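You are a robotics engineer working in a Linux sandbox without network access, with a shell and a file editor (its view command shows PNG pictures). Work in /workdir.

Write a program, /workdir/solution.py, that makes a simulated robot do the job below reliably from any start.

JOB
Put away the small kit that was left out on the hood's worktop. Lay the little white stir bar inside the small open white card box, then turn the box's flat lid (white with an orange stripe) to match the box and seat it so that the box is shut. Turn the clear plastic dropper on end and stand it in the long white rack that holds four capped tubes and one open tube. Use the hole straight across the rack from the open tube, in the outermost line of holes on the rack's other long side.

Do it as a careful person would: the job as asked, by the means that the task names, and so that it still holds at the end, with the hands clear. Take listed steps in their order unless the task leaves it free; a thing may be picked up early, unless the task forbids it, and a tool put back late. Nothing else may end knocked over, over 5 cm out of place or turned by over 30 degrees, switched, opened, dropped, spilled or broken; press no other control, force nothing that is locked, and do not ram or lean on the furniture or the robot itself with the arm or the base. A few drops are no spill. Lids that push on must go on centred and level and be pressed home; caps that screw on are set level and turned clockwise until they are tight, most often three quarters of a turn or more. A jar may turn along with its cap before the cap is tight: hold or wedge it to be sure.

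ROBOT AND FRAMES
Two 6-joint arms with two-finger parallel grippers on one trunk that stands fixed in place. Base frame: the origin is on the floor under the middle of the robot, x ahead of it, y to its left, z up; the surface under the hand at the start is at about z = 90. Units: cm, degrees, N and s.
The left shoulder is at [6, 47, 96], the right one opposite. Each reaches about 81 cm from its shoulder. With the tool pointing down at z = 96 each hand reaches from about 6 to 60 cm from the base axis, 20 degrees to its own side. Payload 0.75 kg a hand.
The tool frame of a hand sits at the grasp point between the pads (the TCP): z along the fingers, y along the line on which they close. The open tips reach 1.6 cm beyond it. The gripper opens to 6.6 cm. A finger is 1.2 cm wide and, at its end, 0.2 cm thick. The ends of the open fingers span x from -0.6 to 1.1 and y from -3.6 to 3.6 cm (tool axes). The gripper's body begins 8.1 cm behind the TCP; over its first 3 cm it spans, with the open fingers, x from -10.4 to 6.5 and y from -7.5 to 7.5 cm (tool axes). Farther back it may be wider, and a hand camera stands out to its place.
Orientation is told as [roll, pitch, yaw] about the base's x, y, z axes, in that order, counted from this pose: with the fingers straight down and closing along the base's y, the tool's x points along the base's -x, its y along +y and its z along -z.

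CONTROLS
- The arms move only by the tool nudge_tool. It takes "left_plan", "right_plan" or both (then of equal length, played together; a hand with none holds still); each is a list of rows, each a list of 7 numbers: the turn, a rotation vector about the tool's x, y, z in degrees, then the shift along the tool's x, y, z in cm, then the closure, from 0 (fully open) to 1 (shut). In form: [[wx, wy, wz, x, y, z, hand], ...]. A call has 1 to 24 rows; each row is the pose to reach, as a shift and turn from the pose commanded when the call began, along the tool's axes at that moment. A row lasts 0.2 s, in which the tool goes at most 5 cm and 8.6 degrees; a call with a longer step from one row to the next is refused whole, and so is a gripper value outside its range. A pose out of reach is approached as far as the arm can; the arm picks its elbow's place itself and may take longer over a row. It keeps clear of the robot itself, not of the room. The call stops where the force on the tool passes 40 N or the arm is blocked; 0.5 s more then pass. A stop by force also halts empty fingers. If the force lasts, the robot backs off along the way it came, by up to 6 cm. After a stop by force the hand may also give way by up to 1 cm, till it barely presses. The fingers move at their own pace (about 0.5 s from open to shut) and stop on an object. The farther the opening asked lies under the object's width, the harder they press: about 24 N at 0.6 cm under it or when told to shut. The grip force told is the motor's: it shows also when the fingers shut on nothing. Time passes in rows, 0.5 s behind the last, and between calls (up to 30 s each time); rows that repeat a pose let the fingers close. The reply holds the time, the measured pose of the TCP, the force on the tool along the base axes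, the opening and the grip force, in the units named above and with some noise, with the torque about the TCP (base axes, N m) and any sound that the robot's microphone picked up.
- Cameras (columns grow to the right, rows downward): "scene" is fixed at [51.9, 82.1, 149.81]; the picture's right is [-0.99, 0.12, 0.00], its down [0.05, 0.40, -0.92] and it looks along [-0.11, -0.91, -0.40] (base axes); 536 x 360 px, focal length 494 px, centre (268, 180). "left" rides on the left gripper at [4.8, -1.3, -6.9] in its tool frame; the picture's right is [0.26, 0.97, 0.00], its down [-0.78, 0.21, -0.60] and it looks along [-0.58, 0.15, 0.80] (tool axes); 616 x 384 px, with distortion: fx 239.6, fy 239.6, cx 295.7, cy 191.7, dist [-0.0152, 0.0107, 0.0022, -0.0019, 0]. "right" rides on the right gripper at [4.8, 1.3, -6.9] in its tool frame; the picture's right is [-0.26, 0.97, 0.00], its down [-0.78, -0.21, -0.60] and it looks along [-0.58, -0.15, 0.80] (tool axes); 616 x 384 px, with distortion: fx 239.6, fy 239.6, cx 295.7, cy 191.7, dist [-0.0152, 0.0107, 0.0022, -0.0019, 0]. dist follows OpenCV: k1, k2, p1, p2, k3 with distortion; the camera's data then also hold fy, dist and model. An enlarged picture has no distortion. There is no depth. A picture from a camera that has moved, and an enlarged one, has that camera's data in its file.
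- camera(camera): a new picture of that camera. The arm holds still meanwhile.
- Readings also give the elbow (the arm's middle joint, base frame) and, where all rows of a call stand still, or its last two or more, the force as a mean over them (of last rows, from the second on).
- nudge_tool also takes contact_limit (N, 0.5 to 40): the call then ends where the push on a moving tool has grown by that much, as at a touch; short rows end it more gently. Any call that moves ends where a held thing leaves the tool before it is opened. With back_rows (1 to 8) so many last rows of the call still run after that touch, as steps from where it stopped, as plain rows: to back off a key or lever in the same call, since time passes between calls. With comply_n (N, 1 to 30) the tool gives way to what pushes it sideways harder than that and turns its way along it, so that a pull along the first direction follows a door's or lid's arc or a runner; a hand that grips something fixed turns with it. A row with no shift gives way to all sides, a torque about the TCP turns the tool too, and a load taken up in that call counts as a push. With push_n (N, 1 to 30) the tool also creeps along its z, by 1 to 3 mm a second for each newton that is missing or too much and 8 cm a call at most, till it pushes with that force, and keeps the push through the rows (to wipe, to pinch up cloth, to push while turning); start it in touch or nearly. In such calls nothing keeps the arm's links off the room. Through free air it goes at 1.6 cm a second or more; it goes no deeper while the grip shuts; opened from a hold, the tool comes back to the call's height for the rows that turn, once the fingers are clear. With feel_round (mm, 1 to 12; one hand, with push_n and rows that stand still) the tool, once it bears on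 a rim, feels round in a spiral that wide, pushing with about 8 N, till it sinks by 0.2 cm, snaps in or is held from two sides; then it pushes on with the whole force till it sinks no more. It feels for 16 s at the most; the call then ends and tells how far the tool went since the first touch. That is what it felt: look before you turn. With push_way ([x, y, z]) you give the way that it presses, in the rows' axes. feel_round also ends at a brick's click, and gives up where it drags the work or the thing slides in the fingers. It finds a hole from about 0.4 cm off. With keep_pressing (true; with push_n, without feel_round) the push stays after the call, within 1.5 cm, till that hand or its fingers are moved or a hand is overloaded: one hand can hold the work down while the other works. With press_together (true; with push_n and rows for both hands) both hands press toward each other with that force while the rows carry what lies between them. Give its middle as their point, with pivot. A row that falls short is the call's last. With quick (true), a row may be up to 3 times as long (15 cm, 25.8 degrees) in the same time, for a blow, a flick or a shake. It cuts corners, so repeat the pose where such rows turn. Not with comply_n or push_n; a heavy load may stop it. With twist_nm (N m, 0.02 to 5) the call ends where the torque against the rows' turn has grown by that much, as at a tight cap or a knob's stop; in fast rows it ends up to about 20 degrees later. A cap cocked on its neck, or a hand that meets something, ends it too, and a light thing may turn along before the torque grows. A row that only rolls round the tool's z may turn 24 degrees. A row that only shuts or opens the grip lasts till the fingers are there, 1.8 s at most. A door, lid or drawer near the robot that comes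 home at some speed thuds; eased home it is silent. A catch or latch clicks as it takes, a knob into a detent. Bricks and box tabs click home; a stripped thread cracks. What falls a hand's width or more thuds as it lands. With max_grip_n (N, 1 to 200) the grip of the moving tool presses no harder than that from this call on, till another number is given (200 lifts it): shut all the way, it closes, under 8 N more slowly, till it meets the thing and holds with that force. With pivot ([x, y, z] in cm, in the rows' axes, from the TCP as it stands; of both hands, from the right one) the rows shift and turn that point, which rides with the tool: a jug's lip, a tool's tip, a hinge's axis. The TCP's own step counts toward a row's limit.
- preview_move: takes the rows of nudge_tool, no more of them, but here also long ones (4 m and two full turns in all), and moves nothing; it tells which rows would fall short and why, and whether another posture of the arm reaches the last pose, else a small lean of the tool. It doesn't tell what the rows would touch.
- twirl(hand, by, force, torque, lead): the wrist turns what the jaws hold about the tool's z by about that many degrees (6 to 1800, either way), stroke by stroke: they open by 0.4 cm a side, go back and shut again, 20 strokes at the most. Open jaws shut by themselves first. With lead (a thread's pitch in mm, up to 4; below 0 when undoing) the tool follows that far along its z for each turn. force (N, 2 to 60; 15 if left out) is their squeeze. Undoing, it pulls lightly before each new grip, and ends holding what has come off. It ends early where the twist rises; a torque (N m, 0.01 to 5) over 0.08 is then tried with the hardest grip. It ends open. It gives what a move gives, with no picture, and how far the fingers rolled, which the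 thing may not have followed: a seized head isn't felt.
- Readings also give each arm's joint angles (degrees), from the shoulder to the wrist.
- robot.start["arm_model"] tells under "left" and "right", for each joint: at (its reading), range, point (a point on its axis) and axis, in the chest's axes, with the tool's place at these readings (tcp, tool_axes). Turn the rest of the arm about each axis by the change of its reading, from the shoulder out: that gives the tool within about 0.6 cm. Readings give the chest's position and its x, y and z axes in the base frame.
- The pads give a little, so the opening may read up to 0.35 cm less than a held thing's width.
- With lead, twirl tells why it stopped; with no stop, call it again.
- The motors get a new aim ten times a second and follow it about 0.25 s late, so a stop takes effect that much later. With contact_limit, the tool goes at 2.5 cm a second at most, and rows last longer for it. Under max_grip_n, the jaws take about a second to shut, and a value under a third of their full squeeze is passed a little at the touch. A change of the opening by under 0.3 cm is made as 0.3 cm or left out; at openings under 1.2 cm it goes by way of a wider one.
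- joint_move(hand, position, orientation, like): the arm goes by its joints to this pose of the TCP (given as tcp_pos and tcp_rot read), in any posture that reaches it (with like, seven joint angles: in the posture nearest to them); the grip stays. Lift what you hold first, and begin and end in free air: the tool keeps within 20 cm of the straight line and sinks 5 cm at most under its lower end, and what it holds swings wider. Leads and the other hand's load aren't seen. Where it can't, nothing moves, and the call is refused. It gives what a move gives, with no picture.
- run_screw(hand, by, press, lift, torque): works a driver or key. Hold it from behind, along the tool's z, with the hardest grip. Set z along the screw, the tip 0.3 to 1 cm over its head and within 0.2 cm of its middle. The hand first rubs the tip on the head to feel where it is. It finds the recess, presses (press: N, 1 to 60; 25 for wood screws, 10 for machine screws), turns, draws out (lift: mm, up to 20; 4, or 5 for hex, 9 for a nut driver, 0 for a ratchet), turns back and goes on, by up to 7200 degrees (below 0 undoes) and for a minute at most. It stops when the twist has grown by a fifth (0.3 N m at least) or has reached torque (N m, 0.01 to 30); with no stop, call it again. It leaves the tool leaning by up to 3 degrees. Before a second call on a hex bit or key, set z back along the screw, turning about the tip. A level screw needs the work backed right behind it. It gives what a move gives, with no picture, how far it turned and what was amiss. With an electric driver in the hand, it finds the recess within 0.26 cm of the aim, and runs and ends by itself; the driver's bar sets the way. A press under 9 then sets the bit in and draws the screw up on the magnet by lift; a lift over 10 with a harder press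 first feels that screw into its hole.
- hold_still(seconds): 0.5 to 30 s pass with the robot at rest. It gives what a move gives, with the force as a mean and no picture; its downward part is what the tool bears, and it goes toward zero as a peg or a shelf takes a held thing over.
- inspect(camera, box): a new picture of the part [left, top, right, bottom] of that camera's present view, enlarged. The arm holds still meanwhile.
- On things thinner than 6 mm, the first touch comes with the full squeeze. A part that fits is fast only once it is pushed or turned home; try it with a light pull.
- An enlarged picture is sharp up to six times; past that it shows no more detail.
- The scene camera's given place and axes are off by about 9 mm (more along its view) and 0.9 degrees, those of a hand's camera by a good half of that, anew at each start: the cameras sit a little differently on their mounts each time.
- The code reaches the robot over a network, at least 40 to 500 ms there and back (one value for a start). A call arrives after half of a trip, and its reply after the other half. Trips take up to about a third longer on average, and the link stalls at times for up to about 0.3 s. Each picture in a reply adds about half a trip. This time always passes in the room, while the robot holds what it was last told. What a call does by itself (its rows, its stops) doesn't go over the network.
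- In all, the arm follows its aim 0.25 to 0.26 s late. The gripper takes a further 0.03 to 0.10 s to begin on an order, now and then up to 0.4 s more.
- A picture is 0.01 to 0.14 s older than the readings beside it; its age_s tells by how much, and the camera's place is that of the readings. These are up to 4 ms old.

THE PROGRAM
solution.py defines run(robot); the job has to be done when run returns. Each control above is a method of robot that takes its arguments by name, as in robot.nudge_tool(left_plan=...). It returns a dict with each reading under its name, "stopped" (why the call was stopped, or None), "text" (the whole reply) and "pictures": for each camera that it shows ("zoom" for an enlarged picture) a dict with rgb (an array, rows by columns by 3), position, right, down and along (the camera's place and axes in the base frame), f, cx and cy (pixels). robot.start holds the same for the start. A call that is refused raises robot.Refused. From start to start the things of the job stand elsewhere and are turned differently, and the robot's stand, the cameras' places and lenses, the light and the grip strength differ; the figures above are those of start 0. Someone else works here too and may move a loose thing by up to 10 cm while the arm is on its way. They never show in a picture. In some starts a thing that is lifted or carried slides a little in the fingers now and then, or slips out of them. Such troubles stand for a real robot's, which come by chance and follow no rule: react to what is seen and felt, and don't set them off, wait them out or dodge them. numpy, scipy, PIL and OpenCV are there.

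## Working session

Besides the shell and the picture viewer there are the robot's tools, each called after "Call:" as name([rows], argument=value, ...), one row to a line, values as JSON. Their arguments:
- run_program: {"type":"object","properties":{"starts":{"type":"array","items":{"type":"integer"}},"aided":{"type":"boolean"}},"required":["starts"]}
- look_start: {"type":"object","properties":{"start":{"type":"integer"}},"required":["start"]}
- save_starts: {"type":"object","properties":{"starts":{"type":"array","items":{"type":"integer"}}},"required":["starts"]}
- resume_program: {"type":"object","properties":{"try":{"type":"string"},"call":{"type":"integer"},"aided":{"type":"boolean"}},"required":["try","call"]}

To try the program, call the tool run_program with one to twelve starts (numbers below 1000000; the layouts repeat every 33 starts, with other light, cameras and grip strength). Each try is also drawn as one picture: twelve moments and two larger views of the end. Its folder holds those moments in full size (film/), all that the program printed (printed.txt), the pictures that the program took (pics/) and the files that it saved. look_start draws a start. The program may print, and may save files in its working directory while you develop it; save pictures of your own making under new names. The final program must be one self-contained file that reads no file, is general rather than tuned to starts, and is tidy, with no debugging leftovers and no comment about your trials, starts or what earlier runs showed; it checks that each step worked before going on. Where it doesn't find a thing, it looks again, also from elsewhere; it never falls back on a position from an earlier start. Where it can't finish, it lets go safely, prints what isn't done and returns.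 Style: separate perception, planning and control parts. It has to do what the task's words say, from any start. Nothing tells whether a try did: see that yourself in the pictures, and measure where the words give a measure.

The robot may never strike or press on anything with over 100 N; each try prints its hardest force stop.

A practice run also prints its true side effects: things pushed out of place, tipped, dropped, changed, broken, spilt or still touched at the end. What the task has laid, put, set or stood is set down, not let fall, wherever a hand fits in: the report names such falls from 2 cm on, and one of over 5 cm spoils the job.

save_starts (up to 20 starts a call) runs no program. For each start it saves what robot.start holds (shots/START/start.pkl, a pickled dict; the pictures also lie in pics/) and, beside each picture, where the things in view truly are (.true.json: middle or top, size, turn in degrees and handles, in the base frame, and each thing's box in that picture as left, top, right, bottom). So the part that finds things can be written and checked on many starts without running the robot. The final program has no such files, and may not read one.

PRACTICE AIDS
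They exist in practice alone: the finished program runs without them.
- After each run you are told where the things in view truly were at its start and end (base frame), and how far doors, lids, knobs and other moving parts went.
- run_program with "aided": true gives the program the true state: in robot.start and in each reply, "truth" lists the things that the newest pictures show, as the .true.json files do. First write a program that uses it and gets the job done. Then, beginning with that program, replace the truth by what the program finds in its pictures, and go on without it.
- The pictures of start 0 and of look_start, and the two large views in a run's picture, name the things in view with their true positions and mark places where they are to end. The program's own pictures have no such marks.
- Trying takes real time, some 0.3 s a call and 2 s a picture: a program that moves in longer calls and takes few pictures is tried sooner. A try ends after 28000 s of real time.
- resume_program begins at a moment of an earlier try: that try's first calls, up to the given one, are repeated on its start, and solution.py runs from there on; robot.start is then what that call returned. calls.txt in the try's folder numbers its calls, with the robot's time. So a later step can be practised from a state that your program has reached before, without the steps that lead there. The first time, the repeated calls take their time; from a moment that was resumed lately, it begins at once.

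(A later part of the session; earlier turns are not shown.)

```bash
cd /workdir; cat src/p5*.py
```

```text
# ----------------------------------------------------------------------------------------------
# Planning: free space, ways through it, and the choice of looks, grips and places
# ----------------------------------------------------------------------------------------------

SWING = np.array([0.9, 0.9, 0.6, 0.25, 0.35, 0.15])     # cm of travel to a degree of each joint
FOLDED, HALF_FOLDED = (-45, 115, 0, 110), (-22, 102, 0, 100)
APPROACH = 3.5

# Balls (x, y, z, radius) round the gripper's rail, its two cameras and the wrist.
PALM = np.array([(0, y, -10.0, 2.3) for y in (-5.6, -2.8, 0, 2.8, 5.6)]
                + [(-8.1, 0, -10.4, 3.0), (-4.5, 0, -11.5, 2.2), (5.2, 1.4, -8, 1.6),
                   (5.2, -1.4, -8, 1.6), (3.2, 0, -9.8, 2.0)]
                + [(0, 0, z, 3.5) for z in (-13.5, -17, -20)])


def finger(opening, side, z=(1.6, 1.1, 0.6, 0.1, -0.4, -1.0, -1.8, -2.7, -3.7, -5.0, -6.5)):
    """Points on the four long edges of one finger."""
    z = np.asarray(z)
    back, front, thick = (np.interp(z, [-6.5, -3.7, -1.0, 1.6], values) for values in
                          ([-2.4, -2.1, -1.1, -0.2], [2.4, 1.9, 1.35, 0.8], [3.3, 2.5, 1.35, 0.2]))
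    return np.concatenate([np.c_[x, side * (opening / 2 + y), z]
                           for x in (back, front) for y in (0 * z, thick)])


class Space:
    """Where one arm may be, given the solids, the gripper's opening and the points of a load.

    With `touching`, the fingers may come down to the worktop.
    """
    GAP = 1.3

    def __init__(self, kinematics, solids, opening=FULL_OPENING, load=np.zeros((0, 3)), touching=False):
        self.kinematics, self.solids, self.touching = kinematics, solids, touching
        self.outlines = [finger(opening, -1), finger(opening, 1), load]
        points = np.concatenate(self.outlines)
        self.balls = np.r_[PALM, np.c_[points, np.zeros(len(points))]]

    def clearance(self, q):
        """The gap between the arm and the nearest solid or the worktop, for each posture."""
        elbow, fore, tool = self.kinematics.chain(q)
        links = [(fore[:, :3, 3], elbow, 3.3), (elbow, self.kinematics.shoulder + 0 * elbow, 3.8)]
        points = np.concatenate([apply(tool, self.balls[:, :3])] + [
            np.linspace(start, end, 9, endpoint=False, axis=1) for start, end, _ in links], 1)
        radii = np.r_[self.balls[:, 3], np.repeat([radius for *_, radius in links], 9)]
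        gap = (points[..., 2] - TABLE - np.where(radii > 0, radii + 0.6, -1.0 * self.touching)).min(1)
        for solid in self.solids:
            gap = np.minimum(gap, (solid.distance(points) - radii).min(1))
        return gap

    def strain(self, q):
        """How near postures are to a limit or a singularity; infinite if too near."""
        bend = q[..., 2] - self.kinematics.crank
        room = np.stack([(bend - 20) / 18, (q[..., 4] - 15) / 15, (121 - q[..., 4]) / 10,
                         (155 - abs(q[..., 3])) / 45, (166 - abs(q[..., 5])) / 20,
                         (66 - q[..., 1]) / 8, (150 - q[..., 2]) / 15], -1)
        cost = (np.maximum(1 - room, 0) ** 2) @ [3.0, 1.5, 1.0, 1.0, 1.0, 1.0, 1.0]
        return np.where((room > 0).all(-1), cost, np.inf)

    def rank(self, tools, backs, costs, near, count=1):
        """The cheapest tool poses that can be reached in a line from `backs` behind them."""
        backs = np.broadcast_to(backs, (len(tools), 3))
        q = self.kinematics.solve(shifted(tools[:, None], [[0], [0.2], [0.5], [1]] * backs[:, None]))
        costs = (costs + self.strain(q).max(1) + 0.003 * (abs(q[:, -1] - near) @ SWING)
                 + np.where(abs(np.diff(q, axis=1)).max((1, 2)) < 30, 0, np.inf))
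        order = [i for i in np.argsort(costs) if np.isfinite(costs[i])]
        found = []
        for first in range(0, len(order), 100):
            batch = order[first:first + 100]
            if len(found) >= count and costs[batch[0]] > found[count - 1][0]:
                break
            gap = self.clearance(q[batch].reshape(-1, 6)).reshape(len(batch), -1).min(1)
            found += [(costs[i] + 4 * max(0.5 - g, 0) ** 2, i) for i, g in zip(batch, gap) if g > 0]
            found.sort()
        return found[:count]

    def route(self, start, goal):
        """Postures from start to goal with free straight moves between them, or None."""
        ends = np.array([start, goal])
        tools = self.kinematics.forward(ends)
        raised = self.kinematics.solve(np.concatenate(
            [shifted(tools, d * way) for d in (2, 4, 8, 13) for way in (UP, -tools[:, :3, 2])]))
        folded = np.array([[waist, *fold, roll] for waist in np.linspace(start[0], goal[0], 3)
                           for fold in (FOLDED, HALF_FOLDED) for roll in ends[:, 5]])
        rng = np.random.default_rng(0)
        mixed = start + rng.uniform(-0.1, 1.1, (900, 6)) * (goal - start)
        mixed += rng.uniform(0.1, 1, (900, 1)) * rng.normal([0, -18, 18, 0, 0, 0],
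                                                            [12, 14, 18, 20, 18, 30], (900, 6))
        for extra in (raised, np.r_[raised, folded, mixed[:60]], np.r_[raised, folded, mixed[60:300]],
                      np.r_[raised, folded, mixed[300:]]):
            extra = extra[np.isfinite(self.strain(extra))]
            way = self.connect(np.r_[ends, extra[self.clearance(extra) > self.GAP]])
            if way is not None:
                return way
        return None

    def connect(self, nodes):
        """The shortest free way through the nodes from the first to the second, or None."""
        lengths = np.linalg.norm((nodes[:, None] - nodes) * SWING, axis=2)
        lengths = lengths * (1 + lengths / 150) + 6.0
        tight, places = self.clearance(nodes[:2]), self.kinematics.forward(nodes[:2])[:, :3, 3]

        def free(a, b):
            q = np.linspace(nodes[a], nodes[b], 2 + int(abs(nodes[a] - nodes[b]) @ SWING))
            away = np.linalg.norm(self.kinematics.forward(q)[:, None, :3, 3] - places, axis=2)
            needed = np.minimum(self.GAP, (tight - 0.3 + 0.15 * away).min(1))
            return all((self.clearance(q[::step]) > needed[::step]).all() for step in (7, 1))

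        checked = set()
        for _ in range(500):
            distance, before = dijkstra(lengths, indices=0, return_predecessors=True)
            if not np.isfinite(distance[1]):
                break
            way = [1]
            while way[0] != 0:
                way.insert(0, before[way[0]])
            for a, b in zip(way, way[1:]):
                if (a, b) not in checked and not free(a, b):
                    lengths[a, b] = lengths[b, a] = np.inf
                    break
                checked.add((a, b))
            else:
                return nodes[way]
        return None


def best_look(space, lens, tools, costs, points, near):
    """The posture, among these tool poses, from which the hand camera best sees the points."""
    lens = lens.without(space.outlines)
    lens.free = cv2.erode(lens.free, np.ones((15, 15)), borderValue=0)
    hidden = 1 - lens.shows(apply(inverse(tools), points)).mean(1)
    eyes, centre = apply(tools, lens.eye[None])[:, 0], points.mean(0)
    sight = np.linspace(eyes, centre + 0 * eyes, 10, axis=1)[:, :-2]
    blocked = np.min([s.distance(sight).min(1) + s.margin for s in space.solids], axis=0) < 0.5
    slant = np.degrees(np.arccos(unit(eyes - centre)[:, 2]))
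    found = space.rank(tools, -1.2 * UP, costs + 10 * hidden + 5 * blocked + (slant / 35) ** 2, near)
    if not found:
        raise Trouble("no place to look from can be reached")
    return space.kinematics.solve(tools[found[0][1]])


def plan_look(space, lens, points, near, distance, avoid=()):
    """A posture for a look at the points from about that distance, unlike those to avoid."""
    centre = points.mean(0)
    outward = heading(centre - space.kinematics.shoulder)
    swing, lean, spin, ahead, aside, scale = grid(
        [-30, 0, 30], [0, 12, 24, 36, 48], np.arange(-150, 151, 30), [-0.15, -0.35],
        [-0.6, -0.1, 0.4], [0.8, 1.0, 1.3]).T
    rotation = turn(2, outward + swing) @ turn(1, -lean) @ turn(2, spin) @ DOWN
    target = lens.eye + distance * scale[:, None] * unit(np.c_[ahead, aside, np.ones_like(ahead)])
    tools = pose(rotation, centre - (rotation @ target[..., None])[..., 0])
    wrists, costs = space.kinematics.solve(tools)[:, 3:], 3 * np.log(scale) ** 2
    for other in avoid:
        costs = costs + 1.5 * np.exp(-(np.linalg.norm(wrists - other[3:], axis=1) / 40) ** 2)
    return best_look(space, lens, tools, costs, points, near)


def plan_hover(space, lens, points, goal):
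    """A posture close to the tool pose `goal`, and turned like it, for a last look at the points."""
    ahead, aside, back, rise = grid([-9, -7, -5, -3, -1.5, 0, 1.5], [-8, -6, -4, -2, 0, 2, 4, 6, 8],
                                    [0, 3, 6, 9], [0.5, 2, 4, 7]).T
    shifts = np.c_[ahead, aside, -back] @ goal[:3, :3].T + rise[:, None] * UP
    return best_look(space, lens, shifted(goal, shifts), 0.3 * np.linalg.norm(shifts, axis=1), points,
                     space.kinematics.solve(goal))


def downward(tools):
    """The steepest way down that stays in the plane between the fingers."""
    across = tools[..., :3, 1]
    return unit(across * across[..., 2:] - UP)


class Grasp:
    """The ways to pinch a thing across the x of one of its seats, with the fingertips down at it.

    The tool leans along the seat (with its camera uppermost where positive) and rolls round it.
    """

    def __init__(self, widths, opening, force, seats, seat_costs, height, lean, roll, lift=2.5):
        self.widths, self.opening, self.force, self.lift = widths, opening, force, lift
        self.on_worktop = not seats[:, 2, 3].any()
        spin, lean, roll = grid([0, 180], np.arange(-lean, lean + 1, 6), np.arange(-roll, roll + 1, 6)).T
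        grips = pose(turn(2, spin) @ turn(0, roll) @ turn(1, lean) @ DOWN, height * UP) @ pose(None, -TIPS)
        lowest = apply(grips, np.r_[finger(opening, -1), finger(opening, 1)])[..., 2].min(1)
        way = downward(grips)
        self.grips = (seats[:, None] @ shifted(grips, way * lowest[:, None] / -way[:, 2:])).reshape(-1, 4, 4)
        self.costs = np.add.outer(seat_costs, (lean / 45) ** 2 + (roll / 12) ** 2).ravel()


def along(*places):
    return pose(None, np.outer(places, X))


WALLS = np.array([pose(turn(2, heading(half)), middle - BOX.WALL / 2 * out + 1.6 * UP)
                  for middle, half, out in sides(*BOX.size[:2])])
GRASPS = {
    BAR: Grasp((0.6, 1.15), 2.1, 14.0, along(0), [0], 0.5, 42, 30),
    LID: Grasp((3.8, 4.3), 5.4, 14.0, along(0, -0.8, 0.8, -1.6, 1.6), [0, 0.3, 0.3, 1.1, 1.1], 0.15, 48, 0),
    DROPPER: Grasp((0.25, 0.85), 1.7, 12.0, along(1.3, 0.2, -1.0, -2.2, 2.8, 4.2),
                   [0, 0.1, 0.3, 0.5, 0.5, 1], 0.5, 42, 30),
    BOX: Grasp((0.12, 0.55), 1.3, 6.0, WALLS, [0, 0, 0, 0], 0.0, 42, 6, lift=1.4),
}


class Place:
    """Where a thing is to be put: in or on its `host`, which it nears from `rise` cm above."""
    host, rise, steps, bears, release = None, 1.7, (0.6,), True, 1.0

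    def tools(self, world, grips):
        """For each grip, tool poses that hold the thing in place, and their costs."""
        raise NotImplementedError

    def landmarks(self, world):
        return apply(world.pose(BOX), grid([-4, 0, 4], [-2.5, 0, 2.5], [1.5, 2.7]))

    def resting(self, world, T):
        """Where a thing that is let go in pose T comes to lie."""
        return flat(*T[:2, 3], heading(T[:, 0]))

    def retreat(self, tool):
        return -APPROACH * downward(tool)

    def sidestep(self, world):
        """A shift made just before the thing touches down."""
        return np.zeros(3)


class InBox(Place):
    """The bar, as low in the box as the fingers fit."""
    host, rise, steps, bears, release = BOX, 2.8, (1.5, 0.0), False, 0.4

    def resting(self, world, T):
        return None

    def tools(self, world, grips):
        yaw, pitch, roll = grid([-20, 0, 20, 160, 180, 200], [-12, 0, 12], np.arange(-48, 49, 8)).T
        goals = pose(turn(2, yaw) @ turn(1, pitch) @ turn(0, roll)) @ inverse(BAR.axis)
        tools = goals @ grips[:, None]
        steps = np.arange(1.6, -2.0, -0.2)
        points = apply(tools, np.concatenate([finger(BAR.size[1] + 0.4, side, steps) for side in (-1, 1)]))
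        outside = (abs(points[..., :2]) > np.array(BOX.size[:2]) / 2 - BOX.WALL - 0.15).any(-1)
        needed = (np.where(outside, BOX.size[2] + 0.1, BOX.WALL + 0.1) - points[..., 2]).max(-1)
        resting = BOX.WALL + BAR.size[2] / 2
        height = np.maximum(needed, resting + 0.15 + 1.5 * abs(np.sin(np.radians(pitch))))
        costs = 2 * (height - resting) ** 2 + (wrap(yaw, 180) / 30) ** 2 + (pitch / 20) ** 2
        return (world.pose(BOX) @ shifted(tools, height[..., None] * UP),
                np.where(height - resting < 1.8, costs, np.inf))


class OnBox(Place):
    """The lid on the box: level, or at need leaning on one side of the rim."""
    host, rise, steps, release = BOX, 2.0, (1.0, 0.45), 1.2

    def resting(self, world, T):
        return flat(*T[:2, 3], heading(T[:, 0]), BOX.size[2])

    def tools(self, world, grips):
        yaw, pitch, roll = grid([0, 180], [-6, 0, 6], np.arange(-18, 19, 3)).T
        pivot = np.c_[np.sign(pitch) * BOX.size[0] / 2, -np.sign(roll) * BOX.size[1] / 2, 0 * yaw]
        goals = (pose(turn(2, yaw), BOX.size[2] * UP) @ pose(turn(1, pitch) @ turn(0, roll), pivot)
                 @ pose(None, -pivot))
        tools = world.pose(BOX) @ goals @ grips[:, None]
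        return tools, np.broadcast_to(0.6 * (abs(roll) + abs(pitch)), tools.shape[:2])


class InRack(Place):
    """The dropper, tip down, in the outermost hole across from the open tube.

    It is inclined a little and laid against one corner of the hole, so that it does not tip over.
    """
    host, rise, steps, release = RACK, 6.0, (5.3, 3.9, 2.2, 0.7), 2.8
    CORNER, INCLINE = unit([-1.0, 1.0, 0.0]), 4.0

    def landmarks(self, world):
        return world.hole(RACK.size[2]) + grid([-4, 0, 4], [-1, 3], [0]) @ world.pose(RACK)[:3, :3].T

    def resting(self, world, T):
        return None

    def retreat(self, tool):
        return -5.0 * tool[:3, 2]

    def sidestep(self, world):
        return 0.5 * world.pose(RACK)[:3, :3] @ self.CORNER

    def tools(self, world, grips):
        upright = (pose(from_rotvec(self.INCLINE * np.cross(UP, unit(self.sidestep(world)))), world.hole())
                   @ pose(turn(2, np.arange(0, 360, 6)) @ turn(1, 90), DROPPER.TIP * UP))
        tools = upright @ inverse(DROPPER.axis) @ grips[:, None]
        dip, camera_below = np.degrees(np.arcsin(-tools[..., 2, 2])), tools[..., 2, 0] < 0
        return tools, np.where(camera_below & (dip > 5), ((dip - 40) / 15) ** 2, np.inf)


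class OnTable(Place):
    """Any of these poses on the worktop; a round thing may be rolled about its axis."""

    def __init__(self, shape, spots, costs):
        rolls = np.arange(-24, 25, 12) if isinstance(shape, Rod) else np.zeros(1)
        axis = getattr(shape, "axis", np.eye(4))
        self.spots = (spots[:, None] @ axis @ pose(turn(0, rolls)) @ inverse(axis)).reshape(-1, 4, 4)
        self.costs = np.repeat(costs, len(rolls))

    def tools(self, world, grips):
        tools = self.spots @ grips[:, None]
        return tools, self.costs + (np.degrees(np.arcsin(tools[..., 2, 1])) / 12) ** 2


class Planner:
    """Chooses grips and places in the world as it is known."""

    def __init__(self, kinematics, world):
        self.kinematics, self.world = kinematics, world

    def space(self, opening, *but):
        return Space(self.kinematics, self.world.solids(*but), opening, touching=True)

    def placing(self, shape, place, grip, near, stay=None):
        """The cheapest tool pose that puts the thing in its place: (cost, pose), or (inf, None)."""
        (tools,), (costs,) = place.tools(self.world, grip[None])
        if stay is not None:
            costs = costs + 0.1 * np.linalg.norm(difference(tools, stay)[:, 3:], axis=1)
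        space = self.space(GRASPS[shape].widths[1] + 0.65, shape, None if place.host is RACK else place.host)
        found = space.rank(tools, place.rise * UP, costs, near)
        return (found[0][0], tools[found[0][1]]) if found else (np.inf, None)

    def transfers(self, shape, sources, source_costs, place, near, count=1):
        """The cheapest ways from one of these poses to the place: (cost, source, grip) each."""
        grasp, space = GRASPS[shape], self.space(GRASPS[shape].opening, shape)
        at_least = np.concatenate([
            (costs + space.strain(self.kinematics.solve(tools))).min(1)
            for tools, costs in (place.tools(self.world, part) for part in np.array_split(grasp.grips, 20))])
        useful = np.argsort(grasp.costs + at_least)[:40 + 2000 // len(sources)]
        picks, at_least = (sources[:, None] @ grasp.grips[useful]).reshape(-1, 4, 4), at_least[useful]
        found = space.rank(picks, -APPROACH * downward(picks),
                           (source_costs[:, None] + grasp.costs[useful] + at_least).ravel(), near,
                           150 + 6 * count)
        ways, extra = {}, {}
        for cost, i in found:
            source, k = divmod(i, len(useful))
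            if len(ways) >= count and cost > sorted(ways.values())[count - 1][0]:
                break
            if k not in extra:
                extra[k] = self.placing(shape, place, grasp.grips[useful[k]], near)[0] - at_least[k]
            if cost + extra[k] < ways.get(source, (np.inf,))[0]:
                ways[source] = (cost + extra[k], source, useful[k])
        return sorted(ways.values())[:count]

    def transfer(self, shape, place, near):
        """The cost of taking a thing from where it is to the place, and the grip: or (inf, None)."""
        ways = self.transfers(shape, self.world.pose(shape)[None], np.zeros(1), place, near)
        return (ways[0][0], GRASPS[shape].grips[ways[0][2]]) if ways else (np.inf, None)

    def free_spots(self, shape):
        """Level poses on the worktop where the thing lies well clear of all else, and their costs."""
        (x0, y0), (x1, y1) = self.world.hood.area()
        spots = flat(*grid(np.arange(x0 + 3, x1, 3), np.arange(y0 + 3, y1 - 6, 3), np.arange(0, 360, 15)).T)
        points = apply(spots, shape.cloud())
        gap = np.min([solid.distance(points).min(1) for solid in self.world.solids(shape)], axis=0)
        return spots[gap > 1.5], 0.4 * np.maximum(4.5 - gap[gap > 1.5], 0)

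    def stopover(self, shape, place, near):
        """Spots on the worktop from which a second grip takes the thing to its place, or None."""
        spots, costs = self.free_spots(shape)
        ways = self.transfers(shape, spots, costs, place, near, 120)
        if not ways:
            return None
        costs, sources, _ = zip(*ways)
        return OnTable(shape, spots[list(sources)], np.array(costs))

    def box_shift(self, home, steps, near):
        """A small shift of the box that eases these (shape, place) steps enough, or None."""
        def cost(T, shape, place):
            trial = copy.copy(self.world)
            trial.stays = {**self.world.stays, BOX: Stay(BOX, T)}
            if shape is LID:
                trial.stays.pop(BAR, None)
            return min(Planner(self.kinematics, trial).transfer(shape, place, near)[0], 40.0)

        now = self.world.pose(BOX)
        present = [cost(now, *step) for step in steps]
        if present[-1] < 3.5 and present[0] < 7:
            return None
        distance, bearing, yaw = grid([1.8, 3.6], np.arange(0, 360, 30), [-20, 0, 20]).T
        spots = pose(turn(2, yaw) @ home[:3, :3], home[:3, 3] + distance[:, None] * turn(2, bearing)[:, :, 0])
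        gap = np.min([s.distance(apply(spots, BOX.cloud())).min(1) for s in self.world.solids(BOX)], axis=0)
        costs = 0.3 * distance + 0.02 * abs(yaw) + np.where(gap > 0.4, 0, np.inf)
        for step, count in zip(steps[::-1], (len(spots), 10)):
            kept = [i for i in np.argsort(costs)[:count] if np.isfinite(costs[i])]
            spots, costs = spots[kept], costs[kept] + [cost(T, *step) for T in spots[kept]]
        place = OnTable(BOX, spots, costs) if len(spots) else None
        return place if place and self.transfer(BOX, place, near)[0] + 1.0 < sum(present) else None

    def trial_pulls(self, lens, seated, lid):
        """Small moves of the seated lid, those first that best bare the rim of a box left behind."""
        box = self.world.pose(BOX)
        space = Space(self.kinematics, self.world.solids(BOX), LID.size[1],
                      apply(inverse(seated) @ box, BOX.cloud()), touching=True)
        lens = lens.without(space.outlines[:2] + [apply(lid, LID.cloud())])
        distance, bearing = grid([1.6, 2.4], np.arange(0, 360, 30)).T
        tools = shifted(seated, distance[:, None] * turn(2, bearing)[:, :, 0] + 0.8 * UP)
        points = apply(inverse(tools) @ box, BOX.RIM.reshape(-1, 3))
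        bared = lens.shows(points).reshape(len(tools), -1, 3).all(2).sum(1)
        postures = self.kinematics.solve(tools)
        usable = np.isfinite(space.strain(postures)) & (space.clearance(postures) > -0.2)
        return tools[np.argsort(distance - np.where(usable, bared, -99))]
```

```bash
cd /workdir; cat src/p6*.py
```

```text
# ----------------------------------------------------------------------------------------------
# Control: making a soft arm with friction go where it is meant to
# ----------------------------------------------------------------------------------------------

def read_pose(reading, side):
    rotation = Rotation.from_euler("xyz", reading[side + "_tcp_rot"], degrees=True).as_matrix()
    return pose(rotation @ DOWN, reading[side + "_tcp_pos"])


class Friction:
    """Learns how far each joint's command must lead it: a middle, plus or minus a dead band."""

    def __init__(self, kinematics):
        self.kinematics = kinematics
        self.state = np.array([0, -0.9, 0.2, 0, -0.2, 0] + [0.15, 1.1, 0.45, 0.3, 0.35, 0.25])
        self.doubt = np.diag(np.array([0.2, 0.5, 0.4, 0.3, 0.3, 0.3]
                                      + [0.1, 0.4, 0.2, 0.15, 0.15, 0.15]) ** 2)

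    def lead(self, ways):
        return self.state[:6] + ways * self.state[6:]

    def learn(self, command, before, after, ways):
        moved = after - before
        self.doubt[:6, :6] += np.diag((0.04 + 0.004 * np.minimum(abs(moved), 40)) ** 2)
        surprise = command - after - self.lead(ways)
        told = (ways != 0) & ((moved * ways > 0.3) | (surprise * ways > 0))
        here = self.kinematics.forward(after)
        slope = difference(self.kinematics.forward(after + 0.01 * np.eye(6)), here).T / 0.01
        jitter = np.linalg.pinv(slope) * [0.07, 0.07, 0.07, 0.1, 0.1, 0.1]
        noise = (jitter @ jitter.T + 0.01 * np.eye(6))[np.ix_(told, told)]
        model = np.c_[np.eye(6), np.diag(ways)][told]
        gain = self.doubt @ model.T @ np.linalg.inv(model @ self.doubt @ model.T + noise)
        self.state = self.state + gain @ np.clip(surprise[told], -1.5, 1.5)
        self.doubt = self.doubt - gain @ model @ self.doubt


class Arm:
    """One arm, moved in true joint angles and true poses as far as the estimate knows them."""

    def __init__(self, robot, estimate):
        self.robot, self.estimate, self.kinematics = robot, estimate, estimate.kinematics
        self.side = self.kinematics.side
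        self.friction = Friction(self.kinematics)
        self.reading = robot.start
        self.closure = 0.0
        self.command = read_pose(self.reading, self.side)

    @property
    def read(self):
        told = self.kinematics.joints(self.reading)
        solved = self.kinematics.solve(read_pose(self.reading, self.side), flip=told[4] < 0)
        return solved if (abs(solved - told) < 1.5).all() else told

    @property
    def joints(self):
        return self.estimate.true_joints(self.read)

    @property
    def tool(self):
        return self.kinematics.forward(self.joints)

    @property
    def opening(self):
        return self.reading[self.side + "_width"]

    def call(self, control, **arguments):
        """Use one of the robot's controls; Trouble if it is refused or stops short."""
        try:
            self.reading = getattr(self.robot, control)(**arguments)
        except self.robot.Refused as refusal:
            raise Trouble(f"a move was refused ({refusal})") from refusal
        if self.reading["stopped"] or "out of reach" in self.reading["text"]:
            self.command = self.kinematics.forward(self.read + self.friction.lead(0))
            raise Trouble(f"a move was cut short ({self.reading['stopped'] or 'out of reach'})")

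    def synchronise(self):
        """Command the pose that holds the arm where it is, so that the command is known."""
        self.command = self.kinematics.forward(self.read + self.friction.lead(0))
        angles = Rotation.from_matrix(self.command[:3, :3] @ DOWN).as_euler("xyz", degrees=True)
        self.call("joint_move", hand=self.side, position=self.command[:3, 3].tolist(),
                  orientation=angles.tolist(), like=list(self.reading[self.side + "_joint angles"]))

    def send(self, poses, **options):
        """Play commanded tool poses as rows."""
        for first in range(0, len(poses), 24):
            part = poses[first:first + 24]
            steps = difference(inverse(self.command) @ part, np.eye(4))
            rows = np.c_[steps[:, 3:], steps[:, :3], np.full(len(part), self.closure)].tolist()
            self.call("nudge_tool", **{self.side + "_plan": rows}, **options)
            self.command = part[-1]

    def follow(self, way, pace=2.5, learn=True, corners=True):
        """Go through these postures, about `pace` cm to a row, leading each joint's friction."""
        before = last = self.read
        ways, postures = np.zeros(6), []
        for goal in self.estimate.read_joints(np.asarray(way)):
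            step = difference(*self.kinematics.forward([goal, last]))
            length = max(np.linalg.norm(step[:3]), 0.4 * np.linalg.norm(step[3:]),
                         0.5 * abs(goal - last) @ SWING)
            ways = np.where(abs(goal - last) > 0.08, np.sign(goal - last), 0.0)
            postures += postures[-1:] if corners else []
            postures += list(np.linspace(last, goal, 2 + int(length / pace))[1:]
                             + self.friction.lead(ways))
            last = goal
        poses = [self.command]
        for goal in self.kinematics.forward(postures + postures[-1:]):
            step = difference(goal, poses[-1])
            count = 1 + int(max(np.linalg.norm(step[:3]) / 4.5, np.linalg.norm(step[3:]) / 8))
            poses += list(displaced(poses[-1], np.arange(1, count + 1)[:, None] / count * step))
        self.send(np.array(poses[1:]))
        if learn:
            self.friction.learn(postures[-1], before, self.read, ways)

    def line(self, goal, pace=0.8, learn=True):
        """Go straight to a tool pose."""
        step = difference(goal, self.tool)
        count = 1 + int(np.linalg.norm(step[:3]) / 2.5)
        way = self.kinematics.solve(
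            displaced(self.tool, np.arange(1, count + 1)[:, None] / count * step))
        if not np.isfinite(way).all() or abs(way[0] - self.joints).max() > 45:
            raise Trouble("a straight move is out of reach")
        self.follow(way, pace, learn, corners=False)

    def miss(self, goal, point=TIPS):
        """How far a point of the tool is from its place in the goal pose, and the turn left."""
        return np.r_[apply(goal, point) - apply(self.tool, point), difference(goal, self.tool)[3:]]

    def settle(self, goal, within=0.08, point=TIPS, tries=5):
        """Go to a pose and correct until the point is there, above all sideways."""
        for _ in range(tries):
            self.line(goal)
            miss = self.miss(goal, point)
            if np.linalg.norm(miss[:3] * [1, 1, 0.3]) < within and np.linalg.norm(miss[3:]) < 1.0:
                return

    def touch(self, goal, way, point=TIPS, beyond=1.0):
        """Creep along `way` through the goal until something bears; the height left above the goal."""
        for depth in np.arange(-0.25, beyond, 0.25):
            before = self.miss(goal, point)[2]
            self.line(shifted(goal, depth * way), pace=0.4, learn=False)
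            if depth > 0 and self.miss(goal, point)[2] - before < 0.08:
                break
        return -self.miss(goal, point)[2]

    def rise(self, height):
        """Go straight up, or as near to that as the arm reaches, and take up a known command there."""
        for way in (UP, unit(UP - self.tool[:3, 2]), -self.tool[:3, 2]):
            if np.isfinite(self.kinematics.solve(shifted(self.tool, 1.3 * height * way))).all():
                self.line(shifted(self.tool, height * way), learn=False)
                break
        self.synchronise()

    def relax(self):
        """Stop pressing, without moving."""
        self.line(self.tool, learn=False)

    def grip(self, opening, force=None):
        """Move the fingers and wait for them."""
        self.closure = float(np.clip(1 - opening / FULL_OPENING, 0, 1))
        self.send(np.repeat(self.command[None], 5, axis=0), **({"max_grip_n": force} if force else {}))


class Cameras:
    """The pictures of one arm's hand camera and of the scene camera."""

    def __init__(self, robot, estimate):
        self.robot, self.estimate, self.side = robot, estimate, estimate.kinematics.side

    def hand(self):
        picture = Picture(self.robot.camera(camera=self.side)["pictures"][self.side])
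        picture.view = View(self.estimate.kinematics.solve(picture.told @ inverse(self.estimate.told_mount)))
        return self.estimate.aim(picture)

    def scene(self):
        picture = Picture(self.robot.camera(camera="scene")["pictures"]["scene"])
        picture.view = self.estimate.scene
        return self.estimate.aim(picture)

    def closer(self, picture, points, pad=14):
        """An enlarged picture of the part that shows these points; None if that gains little."""
        pixels, size = picture.project(points), np.array([picture.width, picture.height])
        low, high = np.clip([pixels.min(0) - pad, pixels.max(0) + pad], 0, size)
        half = size / 2 * max(1 / 6, *((high - low) / size))
        if half[0] > size[0] / 3 or (high <= low).any():
            return None
        middle = np.clip((low + high) / 2, half, size - half)
        reply = self.robot.inspect(camera="scene" if picture.view.joints is None else self.side,
                                   box=[int(v) for v in np.r_[middle - half, middle + half]])
        enlarged = Picture(reply["pictures"]["zoom"])
        enlarged.view = picture.view
        return self.estimate.aim(enlarged)
```

```bash
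cd /workdir; cat src/p7*.py; cat dev/tail.py; cat dev/build.py dev/rep.py dev/exp_head.py dev/ed.py dev/lp.py
```

```text
# ----------------------------------------------------------------------------------------------
# The job: looking, picking, placing and checking
# ----------------------------------------------------------------------------------------------

class Load(NamedTuple):
    """A thing in the fingers: its pose in the tool's frame, and the opening that it keeps."""
    shape: Shape
    pose: np.ndarray
    width: float


class Job:
    ATTEMPTS = 5

    def __init__(self, robot):
        self.pictures = {name: Picture(data) for name, data in robot.start["pictures"].items()}
        self.arms = {side: Arm(robot, self.first_estimate(robot.start, side)) for side in ("left", "right")}
        self.robot, self.load, self.looks = robot, None, []
        self.arm = self.cameras = self.world = self.planner = self.box_home = None

    def first_estimate(self, start, side):
        picture = self.pictures[side]
        estimate = Estimate(Kinematics(start, side), inverse(read_pose(start, side)) @ picture.told,
                            self.pictures["scene"].told)
        estimate.fingers = trace_fingers(picture, estimate.mount(), FULL_OPENING, search=True)
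        estimate.solve()
        return estimate

    def prepare(self):
        """Find the hood, fold the idle arm away and find the things."""
        hood = Hood.find(list(self.pictures.values()), 3.0)
        if hood is None:
            raise Trouble("the hood's hotplate is not in sight")
        idle, busy = ("right", "left") if hood.area()[:, 1].mean() > 25 else ("left", "right")
        for side in (idle, busy):
            self.arm = self.arms[side]
            self.world = World(self.arm.estimate, hood)
            self.arm.synchronise()
            if side == idle:
                self.fold()
        self.cameras = Cameras(self.robot, self.arm.estimate)
        self.planner = Planner(self.arm.kinematics, self.world)
        self.find(*self.world.missing)
        for shape in (RACK, RACK, DROPPER, LID, BOX):
            self.study(shape)

    # Moving

    def space(self):
        load = np.zeros((0, 3)) if self.load is None else apply(self.load.pose, self.load.shape.cloud())
        return Space(self.arm.kinematics, self.world.solids(), self.arm.opening, load)

    def travel(self, posture):
        way = self.space().route(self.arm.joints, posture)
        if way is None:
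            raise Trouble("no free way was found")
        self.arm.follow(way[1:], pace=2.5 if self.load is None else 1.8)

    def go(self, tool):
        self.travel(self.arm.kinematics.solve(tool))

    def fold(self):
        waist, *_, roll = self.arm.joints
        self.travel(np.array([waist, *FOLDED, np.clip(roll, -90, 90)]))

    # Looking

    def lens(self):
        """The hand camera as it sits on the tool."""
        lens = copy.copy(self.pictures[self.arm.side])
        lens.pose, lens.free = self.arm.estimate.mount(), np.ones_like(lens.free)
        return lens

    def unloaded(self, picture):
        """The picture without the part that shows the load."""
        if self.load is None:
            return picture
        return picture.without([solid.cloud(1.2) for solid in
                                self.load.shape.solids(self.arm.tool @ self.load.pose)])

    def observe(self, shape):
        """Update the world from where the hand is, and tell whether the thing was seen."""
        picture = self.cameras.hand()
        seen = self.world.follow(self.unloaded(picture))
        if shape in self.world.stays:
            enlarged = self.cameras.closer(picture, apply(self.world.pose(shape), shape.corners()))
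            seen += self.world.follow(self.unloaded(enlarged), [shape]) if enlarged else []
        return shape in seen

    def face(self, points, distance):
        """Bring the hand camera to a fresh view of the points."""
        posture = plan_look(self.space(), self.lens(), points, self.arm.joints, distance, self.looks[-6:])
        self.looks.append(posture)
        self.travel(posture)

    def study(self, shape):
        self.find(shape)
        self.face(apply(self.world.pose(shape), shape.corners()), 20.0 if shape is RACK else 17.0)
        return self.observe(shape)

    def scan(self, patches, distance):
        """Look at these patches of the worktop, and take up missing things that show there."""
        world, pictures = self.world, []
        for points in patches:
            self.face(points, distance)
            pictures.append(self.unloaded(self.cameras.hand()))
            world.follow(pictures[-1])
        world.search(pictures, [LID, RACK, BOX])
        if world.hood.doubt:
            world.hood = Hood.find([world.estimate.aim(p) for p in pictures], 0.0, world.hood.pose) or world.hood
        world.search(pictures)

    def find(self, *needed):
        """Look for missing things near their last places, then all over, until the needed are found."""
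        world = self.world
        for shape in list(world.missing):
            if shape in world.last_seen and shape in world.missing:
                around = apply(world.last_seen.pop(shape), grid([-6, 0, 6], [-6, 0, 6], [0]))
                self.scan([around, around], 20.0)
        for _ in range(3):
            if set(needed) & set(world.missing):
                self.scan(world.hood.patches(with_rack=RACK in world.missing), 24.0)
        for shape in set(needed) & set(world.missing):
            raise Trouble(f"the {shape.name} was not found")

    def box_is_filled(self):
        for _ in range(2):
            if self.study(BOX) and BOX.content(self.cameras.hand(), self.world.pose(BOX)) > 0.5:
                return True
        return False

    def watch_load(self, just_lifted=False):
        """Check that the load is still held, and measure how it sits in the fingers."""
        shape, held, width = self.load
        if self.arm.opening < 0.5 * width:
            raise Trouble(f"the {shape.name} has left the fingers")
        if shape is LID or (shape is DROPPER and just_lifted):
            picture = self.cameras.hand()
            picture.pose = self.arm.estimate.mount()
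            measure = trace_held_lid if shape is LID else trace_held_dropper
            self.load = Load(shape, measure(picture, held), width)

    # Picking and placing

    def near_to_pick(self, shape, place):
        """Bring the fingers over the thing, with a last look at it, and return the grip to use."""
        arm, world = self.arm, self.world
        for _ in range(5):
            self.find(shape, place.host)
            lying, (_, grip) = world.pose(shape), self.planner.transfer(shape, place, arm.joints)
            if grip is None:
                raise Trouble(f"no grip takes the {shape.name} to its place")
            back = -APPROACH * downward(lying @ grip)
            arm.grip(FULL_OPENING if shape in (LID, BOX) else 4.0)
            self.travel(plan_hover(self.space(), self.lens(), apply(lying, shape.corners()),
                                   shifted(lying @ grip, back)))
            if not self.observe(shape) and shape in world.stays:
                world.lose(shape, lying)
            if world.still(shape, lying):
                arm.grip(GRASPS[shape].opening)
                self.go(shifted(world.pose(shape) @ grip, back))
                self.observe(shape)
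                if world.still(shape, lying):
                    return grip
        raise Trouble(f"the {shape.name} could not be seen from close by")

    def pick(self, shape, place):
        """Take the thing with a grip that suits its place."""
        arm, grasp, grip = self.arm, GRASPS[shape], self.near_to_pick(shape, place)
        lying = self.world.pose(shape)
        goal, way = lying @ grip, downward(lying @ grip)
        for height in (1.8, 0.7) if grasp.on_worktop else (1.8, 0.0):
            self.lower(shifted(goal, -height * way), TIPS)
        height = arm.touch(goal, way) if grasp.on_worktop else 0.0
        print("touch", height, arm.miss(goal))
        if height > 0.6:
            raise Trouble(f"the fingers met something above the {shape.name}")
        arm.grip(0.0, grasp.force)
        print("width", arm.opening)
        if arm.opening > grasp.widths[1]:
            arm.relax()
            arm.grip(0.0)
            print("Width again", arm.opening)
        if not grasp.widths[0] < arm.opening < grasp.widths[1]:
            arm.grip(grasp.opening)
            self.world.lose(shape, lying)
            raise Trouble(f"the fingers missed the {shape.name}")
        held = inverse(arm.tool) @ shifted(lying, height * UP)
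        self.load = Load(shape, centred(held, apply(grip, TIPS)), arm.opening)
        self.world.remove(shape)
        arm.line(shifted(goal, -grasp.lift * way), learn=False)
        self.watch_load(just_lifted=True)

    def lower(self, goal, point):
        """Go down to a tool pose through what should be free air."""
        self.arm.line(goal, learn=False)
        if self.arm.miss(goal, point)[2] < -0.7:
            raise Trouble("the hand was held up on its way down")
        self.arm.settle(goal, point=point)

    def aim_load(self, place, keep=None):
        _, goal = self.planner.placing(self.load.shape, place, inverse(self.load.pose), self.arm.joints, keep)
        if goal is None:
            raise Trouble(f"the {self.load.shape.name} cannot be brought to its place as it is held")
        return goal

    def near_to_place(self, place):
        """Carry the load over its place, with a last look at both, and return the tool's goal."""
        world, host = self.world, place.host
        if host is None:
            self.go(shifted(self.aim_load(place), place.rise * UP))
            self.watch_load()
            return self.aim_load(place, self.arm.tool)
        for _ in range(5):
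            self.find(host)
            standing, goal = world.pose(host), self.aim_load(place)
            self.travel(plan_hover(self.space(), self.lens(), place.landmarks(world),
                                   shifted(goal, place.rise * UP)))
            self.watch_load()
            if not self.observe(host) and host in world.stays:
                self.study(host)
            if world.still(host, standing):
                goal = self.aim_load(place, goal)
                self.go(shifted(goal, place.rise * UP))
                self.watch_load()
                self.observe(host)
                if world.still(host, standing):
                    return self.aim_load(place, goal)
        raise Trouble(f"the {host.name} keeps moving")

    def set_down(self, place):
        """Carry the load to its place and lower it there; the tool's pose at which it bears."""
        arm, goal = self.arm, self.near_to_place(place)
        point = apply(self.load.pose, self.load.shape.lead)
        for height in place.steps:
            self.lower(shifted(goal, height * UP), point)
        print("above", arm.miss(goal, point))
        if place.sidestep(self.world).any():
            goal = shifted(goal, place.sidestep(self.world))
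            arm.line(shifted(goal, place.steps[-1] * UP), pace=0.2, learn=False)
        height = arm.touch(goal, -UP, point) if place.bears else 0.0
        print("touch", height, arm.miss(goal, point))
        return shifted(goal, height * UP)

    def let_go(self, place, seated):
        """Open the fingers gently and back off."""
        arm, (shape, held, width) = self.arm, self.load
        for opening in (width + 0.4, width + place.release):
            arm.grip(opening)
        self.load, resting = None, place.resting(self.world, seated @ held)
        if resting is not None:
            self.world.put(shape, resting)
        arm.line(shifted(arm.tool, place.retreat(arm.tool)), learn=False)

    def put(self, place):
        seated = self.set_down(place)
        if place.bears:
            self.arm.relax()
        self.let_go(place, seated)

    def press_home(self, seated):
        """Press the lid home and try it with a light pull: the box has to come along."""
        arm, box, point = self.arm, self.world.pose(BOX), self.load.pose[:3, 3]
        arm.line(shifted(seated, -1.4 * UP), pace=0.3, learn=False)
        print("pressed", arm.miss(seated, point), arm.opening, arm.reading[arm.side + "_grip_force"])
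        arm.relax()
        arm.line(shifted(seated, 0.8 * UP), learn=False)
        self.watch_load()
        for aside in self.planner.trial_pulls(self.lens(), seated, self.load.pose)[:3]:
            arm.line(aside)
            vote = BOX.rim_vote(self.unloaded(self.cameras.hand()), box)
            print("rim", vote)
            if vote is not None:
                break
        if vote is not None and vote > 0.3:
            raise Trouble("the lid has not taken hold")
        arm.line(shifted(seated, 0.7 * UP))
        arm.touch(seated, -UP, point)
        arm.relax()

    def recover(self):
        """Get back into free air after a trouble, and note a load that has left the fingers."""
        arm = self.arm
        arm.rise(2.5)
        if self.load and arm.opening < 0.5 * self.load.width:
            self.world.lose(self.load.shape, arm.tool @ self.load.pose)
            self.load = None

    # The three steps

    def make_room(self, steps):
        """Shift the box a little if it lies too awkwardly for the steps to come."""
        self.find(BOX, *(shape for shape, _ in steps))
        self.box_home = self.world.pose(BOX) if self.box_home is None else self.box_home
        place = self.planner.box_shift(self.box_home, steps, self.arm.joints)
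        if place:
            self.pick(BOX, place)
            self.put(place)
            self.study(BOX)

    def lay_bar(self):
        if self.load is None:
            self.make_room([(BAR, InBox()), (LID, OnBox())])
            self.pick(BAR, InBox())
        self.put(InBox())
        if not self.box_is_filled():
            self.world.lose(BAR, self.arm.tool)
            raise Trouble("the stir bar is not in the box")

    def seat_lid(self):
        if self.load is None:
            self.make_room([(LID, OnBox())])
            self.pick(LID, OnBox())
        seated = self.set_down(OnBox())
        self.press_home(seated)
        self.let_go(OnBox(), seated)
        self.study(LID)

    def stand_dropper(self):
        place = InRack()
        if self.load is None:
            for _ in range(4):
                if RACK in self.world.missing or self.world.open_tube() is None:
                    self.study(RACK)
            self.find(DROPPER)
            cost, _ = self.planner.transfer(DROPPER, place, self.arm.joints)
            stopover = self.planner.stopover(DROPPER, place, self.arm.joints) if cost > 4 else None
            if stopover and self.planner.transfer(DROPPER, stopover, self.arm.joints)[0] + 1 < cost:
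                self.pick(DROPPER, stopover)
                self.put(stopover)
            self.pick(DROPPER, place)
        self.let_go(place, self.set_down(place))
        hole = self.world.hole()
        self.world.extras.append(Solid(pose(None, hole), (0, 0, 15.5), (1.0, 2.5), 0.5))
        self.arm.grip(FULL_OPENING)
        self.cameras.hand()
        back = shifted(self.arm.tool, -3 * self.arm.tool[:3, 2])
        for side in (-3, 3):
            try:
                self.go(shifted(back, side * back[:3, 1]))
                self.cameras.hand()
            except Trouble as e:
                print("dev", e)
        for _ in range(2):
            points = hole + grid([-3, 3], [-3, 3], [5, 15])
            self.face(points, 18.0)
            self.cameras.hand()

    def attempt(self, step):
        for _ in range(self.ATTEMPTS):
            try:
                return step()
            except Trouble as trouble:
                print(f"Trying again: {trouble}.")
                self.recover()
        raise Trouble("it failed again and again")


def run(robot):
    job = Job(robot)
    job.prepare()
    for step in (job.lay_bar, job.seat_lid, job.stand_dropper):
        job.attempt(step)
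    job.fold()
import pickle, time, traceback
np.set_printoptions(suppress=True, linewidth=170, precision=2)
_run = run
class _Log:
    def __init__(s, robot): s.r = robot; s.log = [('start', {}, robot.start)]; s.Refused = robot.Refused; s.start = robot.start; s.notes = []; s.truth = {}
    def __getattr__(s, n):
        def f(**k):
            r = getattr(s.r, n)(**k); s.log.append((n, k, r))
            for t in r.get('truth', []) or []: s.truth[t['name']] = t
            return r
        return f
_L = None
_lines = []
def print(*a):
    _lines.append(f'[{len(_L.log)-1}] ' + ' '.join(str(np.round(x, 2)) if isinstance(x, (float, np.ndarray)) else str(x) for x in a))
def _wrap(cls, name, after=None):
    f = getattr(cls, name)
    def g(self, *a, **k):
        if after is None: print('>', name, *[getattr(x, 'name', type(x).__name__) for x in a])
        r = f(self, *a, **k)
        if after: after(self, a, r)
        return r
    setattr(cls, name, g)
def _note(job, a, r):
    w = job.world
    _L.notes.append(dict(call=len(_L.log)-1, errors=job.arm.estimate.errors.copy(), stays={s.name: t.pose.copy() for s, t in w.stays.items()}, hood=w.hood.pose,
                         load=job.load and (job.load.shape.name, job.load.pose), tool=job.arm.tool, side=job.arm.side))
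def _obs(job, a, r): _note(job, a, r); print('  observe', a[0].name, r, 'missing', [s.name for s in job.world.missing])
for _n in ('pick', 'set_down', 'let_go', 'press_home', 'study', 'fold'): _wrap(Job, _n)
_wrap(Job, 'observe', _obs); _wrap(Job, 'watch_load', _note)
_wrap(World, 'put', lambda w, a, r: print('  world.put', a[0].name, a[1][:3, 3], heading(a[1][:, 0])))
_wrap(World, 'lose', lambda w, a, r: print('  world.lose', a[0].name))
def run(robot):
    global _L
    import builtins
    _L = _Log(robot); t0 = time.process_time()
    try: _run(_L)
    except Exception: print(traceback.format_exc()); builtins.print(traceback.format_exc()[-400:])
    finally:
        pickle.dump(_L.log, open('log.pkl', 'wb')); pickle.dump(_L.notes, open('notes.pkl', 'wb')); open('trace.txt', 'w').write('\n'.join(_lines) + '\n')
        builtins.print('\n'.join(l[:150] for l in _lines if l.split('] ', 1)[1][:1].isupper())[-500:], f'cpu {time.process_time()-t0:.0f}s calls {len(_L.log)}')
import glob,sys
parts=[open(f).read().strip('\n') for f in sorted(glob.glob('/workdir/src/p*.py'))]
s='\n\n\n'.join(parts)+'\n'
if 'final' not in sys.argv: s+='\n\n'+open('/workdir/dev/tail.py').read()
open('/workdir/solution.py','w').write(s); compile(s,'solution.py','exec'); print(len(s.splitlines()),'lines')
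# compact report of runs: python rep.py 015 [-v]
import sys,glob,pickle,re,numpy as np
for d in sorted(glob.glob(f'/workdir/runs/{sys.argv[1]}_start*'),key=lambda d:int(d.split('start')[1])):
    if len(sys.argv)>2 and d.split('start')[1] not in sys.argv[2:]: continue
    try: L=pickle.load(open(d+'/log.pkl','rb'))
    except Exception as e: print(d,'no log'); continue
    T={}
    for n,k,r in L:
        for t in r.get('truth',[]) or []: T[t['name']]=t
    tr=open(d+'/trace.txt').read().split('\n')
    out=d.split('/')[-1]
    if T:
        c=lambda n:np.array(T[n].get('centre',T[n].get('top')))
        b=T['indicator paper box']; out+=f" bar {(c('stir bar')-c('indicator paper box')).round(1)} lid {(c('box lid')-c('indicator paper box')).round(1)} {(T['box lid']['yaw']-b['yaw']+90)%180-90:.0f}"
        out+=f" drp {(c('dropper')-c('sample rack front hole')).round(1)} tilt {T['dropper']['tilt']}"
    print(out,'rim',[l.split()[-1] for l in tr if '] rim' in l],'picks',len([l for l in tr if '> pick' in l]),'lose',[l.split('lose ')[1] for l in tr if 'world.lose' in l])
    for l in tr:
        if re.match(r'\[\d+\] [A-Z]',l) or 'Trouble' in l or 'Error' in l: print('    ',l[:170])
import numpy as np, pickle
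from scipy.spatial.transform import Rotation as Rot
DOWN=np.diag([-1.,1,-1])
class H:
    def __init__(s,robot,side='right',closure=1.0): s.r=robot; s.side=side; s.last=robot.start; s.c=closure; s.T={}; s.upd(robot.start)
    def upd(s,r):
        s.T.update({t['name']:t for t in r.get('truth',[]) or []})
        if s.side+'_tcp_pos' in r: s.last=r
    def R(s): return Rot.from_euler('xyz',s.last[s.side+'_tcp_rot'],degrees=True).as_matrix()@DOWN
    def p(s): return np.array(s.last[s.side+'_tcp_pos'])
    def move(s,shift=(0,0,0),rot=(0,0,0),about=None,n=4,hold=1,closure=None,**k):
        if closure is not None: s.c=closure
        R=s.R(); rows=[]
        for f in list(np.arange(1,n+1)/n)+[1]*hold:
            d=np.array(shift,float)*f
            if about is not None:
                v=s.p()-about; d=d+Rot.from_rotvec(np.radians(rot)*f).apply(v)-v
            rows.append(list(R.T@np.array(rot,float)*f)+list(R.T@d)+[s.c])
        s.upd(s.r.nudge_tool(**{s.side+'_plan':rows},**k))
    def show(s,tag,*names):
        out=f"{tag} w{s.last[s.side+'_width']} g{s.last[s.side+'_grip_force']} p{s.p()}"
        for n in names:
            t=s.T[n]; c=np.array(t['centre'])
            if n=='dropper': c=(c-s.T['sample rack front hole']['top']).round(1)
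            out+=f" |{c} y{t['yaw']} t{t['tilt']} {t['foot_top_z']}"
        print(out)
def sub(f,a,b,n=1):
    s=open(f).read(); assert s.count(a)>=1,(f,a); open(f,'w').write(s.replace(a,b) if n==0 else s.replace(a,b,n))
def between(f,a,b,new):
    s=open(f).read(); i=s.index(a); j=s.index(b,i) if b else len(s); open(f,'w').write(s[:i]+new+s[j:])
p1,p2,p3,p4,p5,p6,p7=['/workdir/src/'+n for n in('p1_geometry.py','p2_picture.py','p3_shapes.py','p4_world.py','p5_planning.py','p6_control.py','p7_job.py')]
# pictures from a log: python dev/lp.py RUN cols idx...
import sys,pickle,cv2,numpy as np
sys.path.insert(0,'/workdir/dev')
from mont import mont
L=pickle.load(open(f'/workdir/runs/{sys.argv[1]}/log.pkl','rb'))
ims=[]
for i in sys.argv[3:]:
    i=next(j for j in range(int(i),len(L)) if L[j][2].get('pictures')); P=L[i][2]['pictures']; k=L[i][1].get('camera')
    p=P['zoom'] if 'zoom' in P else P[k] if k in P else list(P.values())[0]
    im=p['rgb'].copy(); cv2.putText(im,str(i),(5,18),0,0.6,(255,0,0),2); ims.append(im)
mont(ims,int(sys.argv[2]),'/workdir/tmp/a.png')
```

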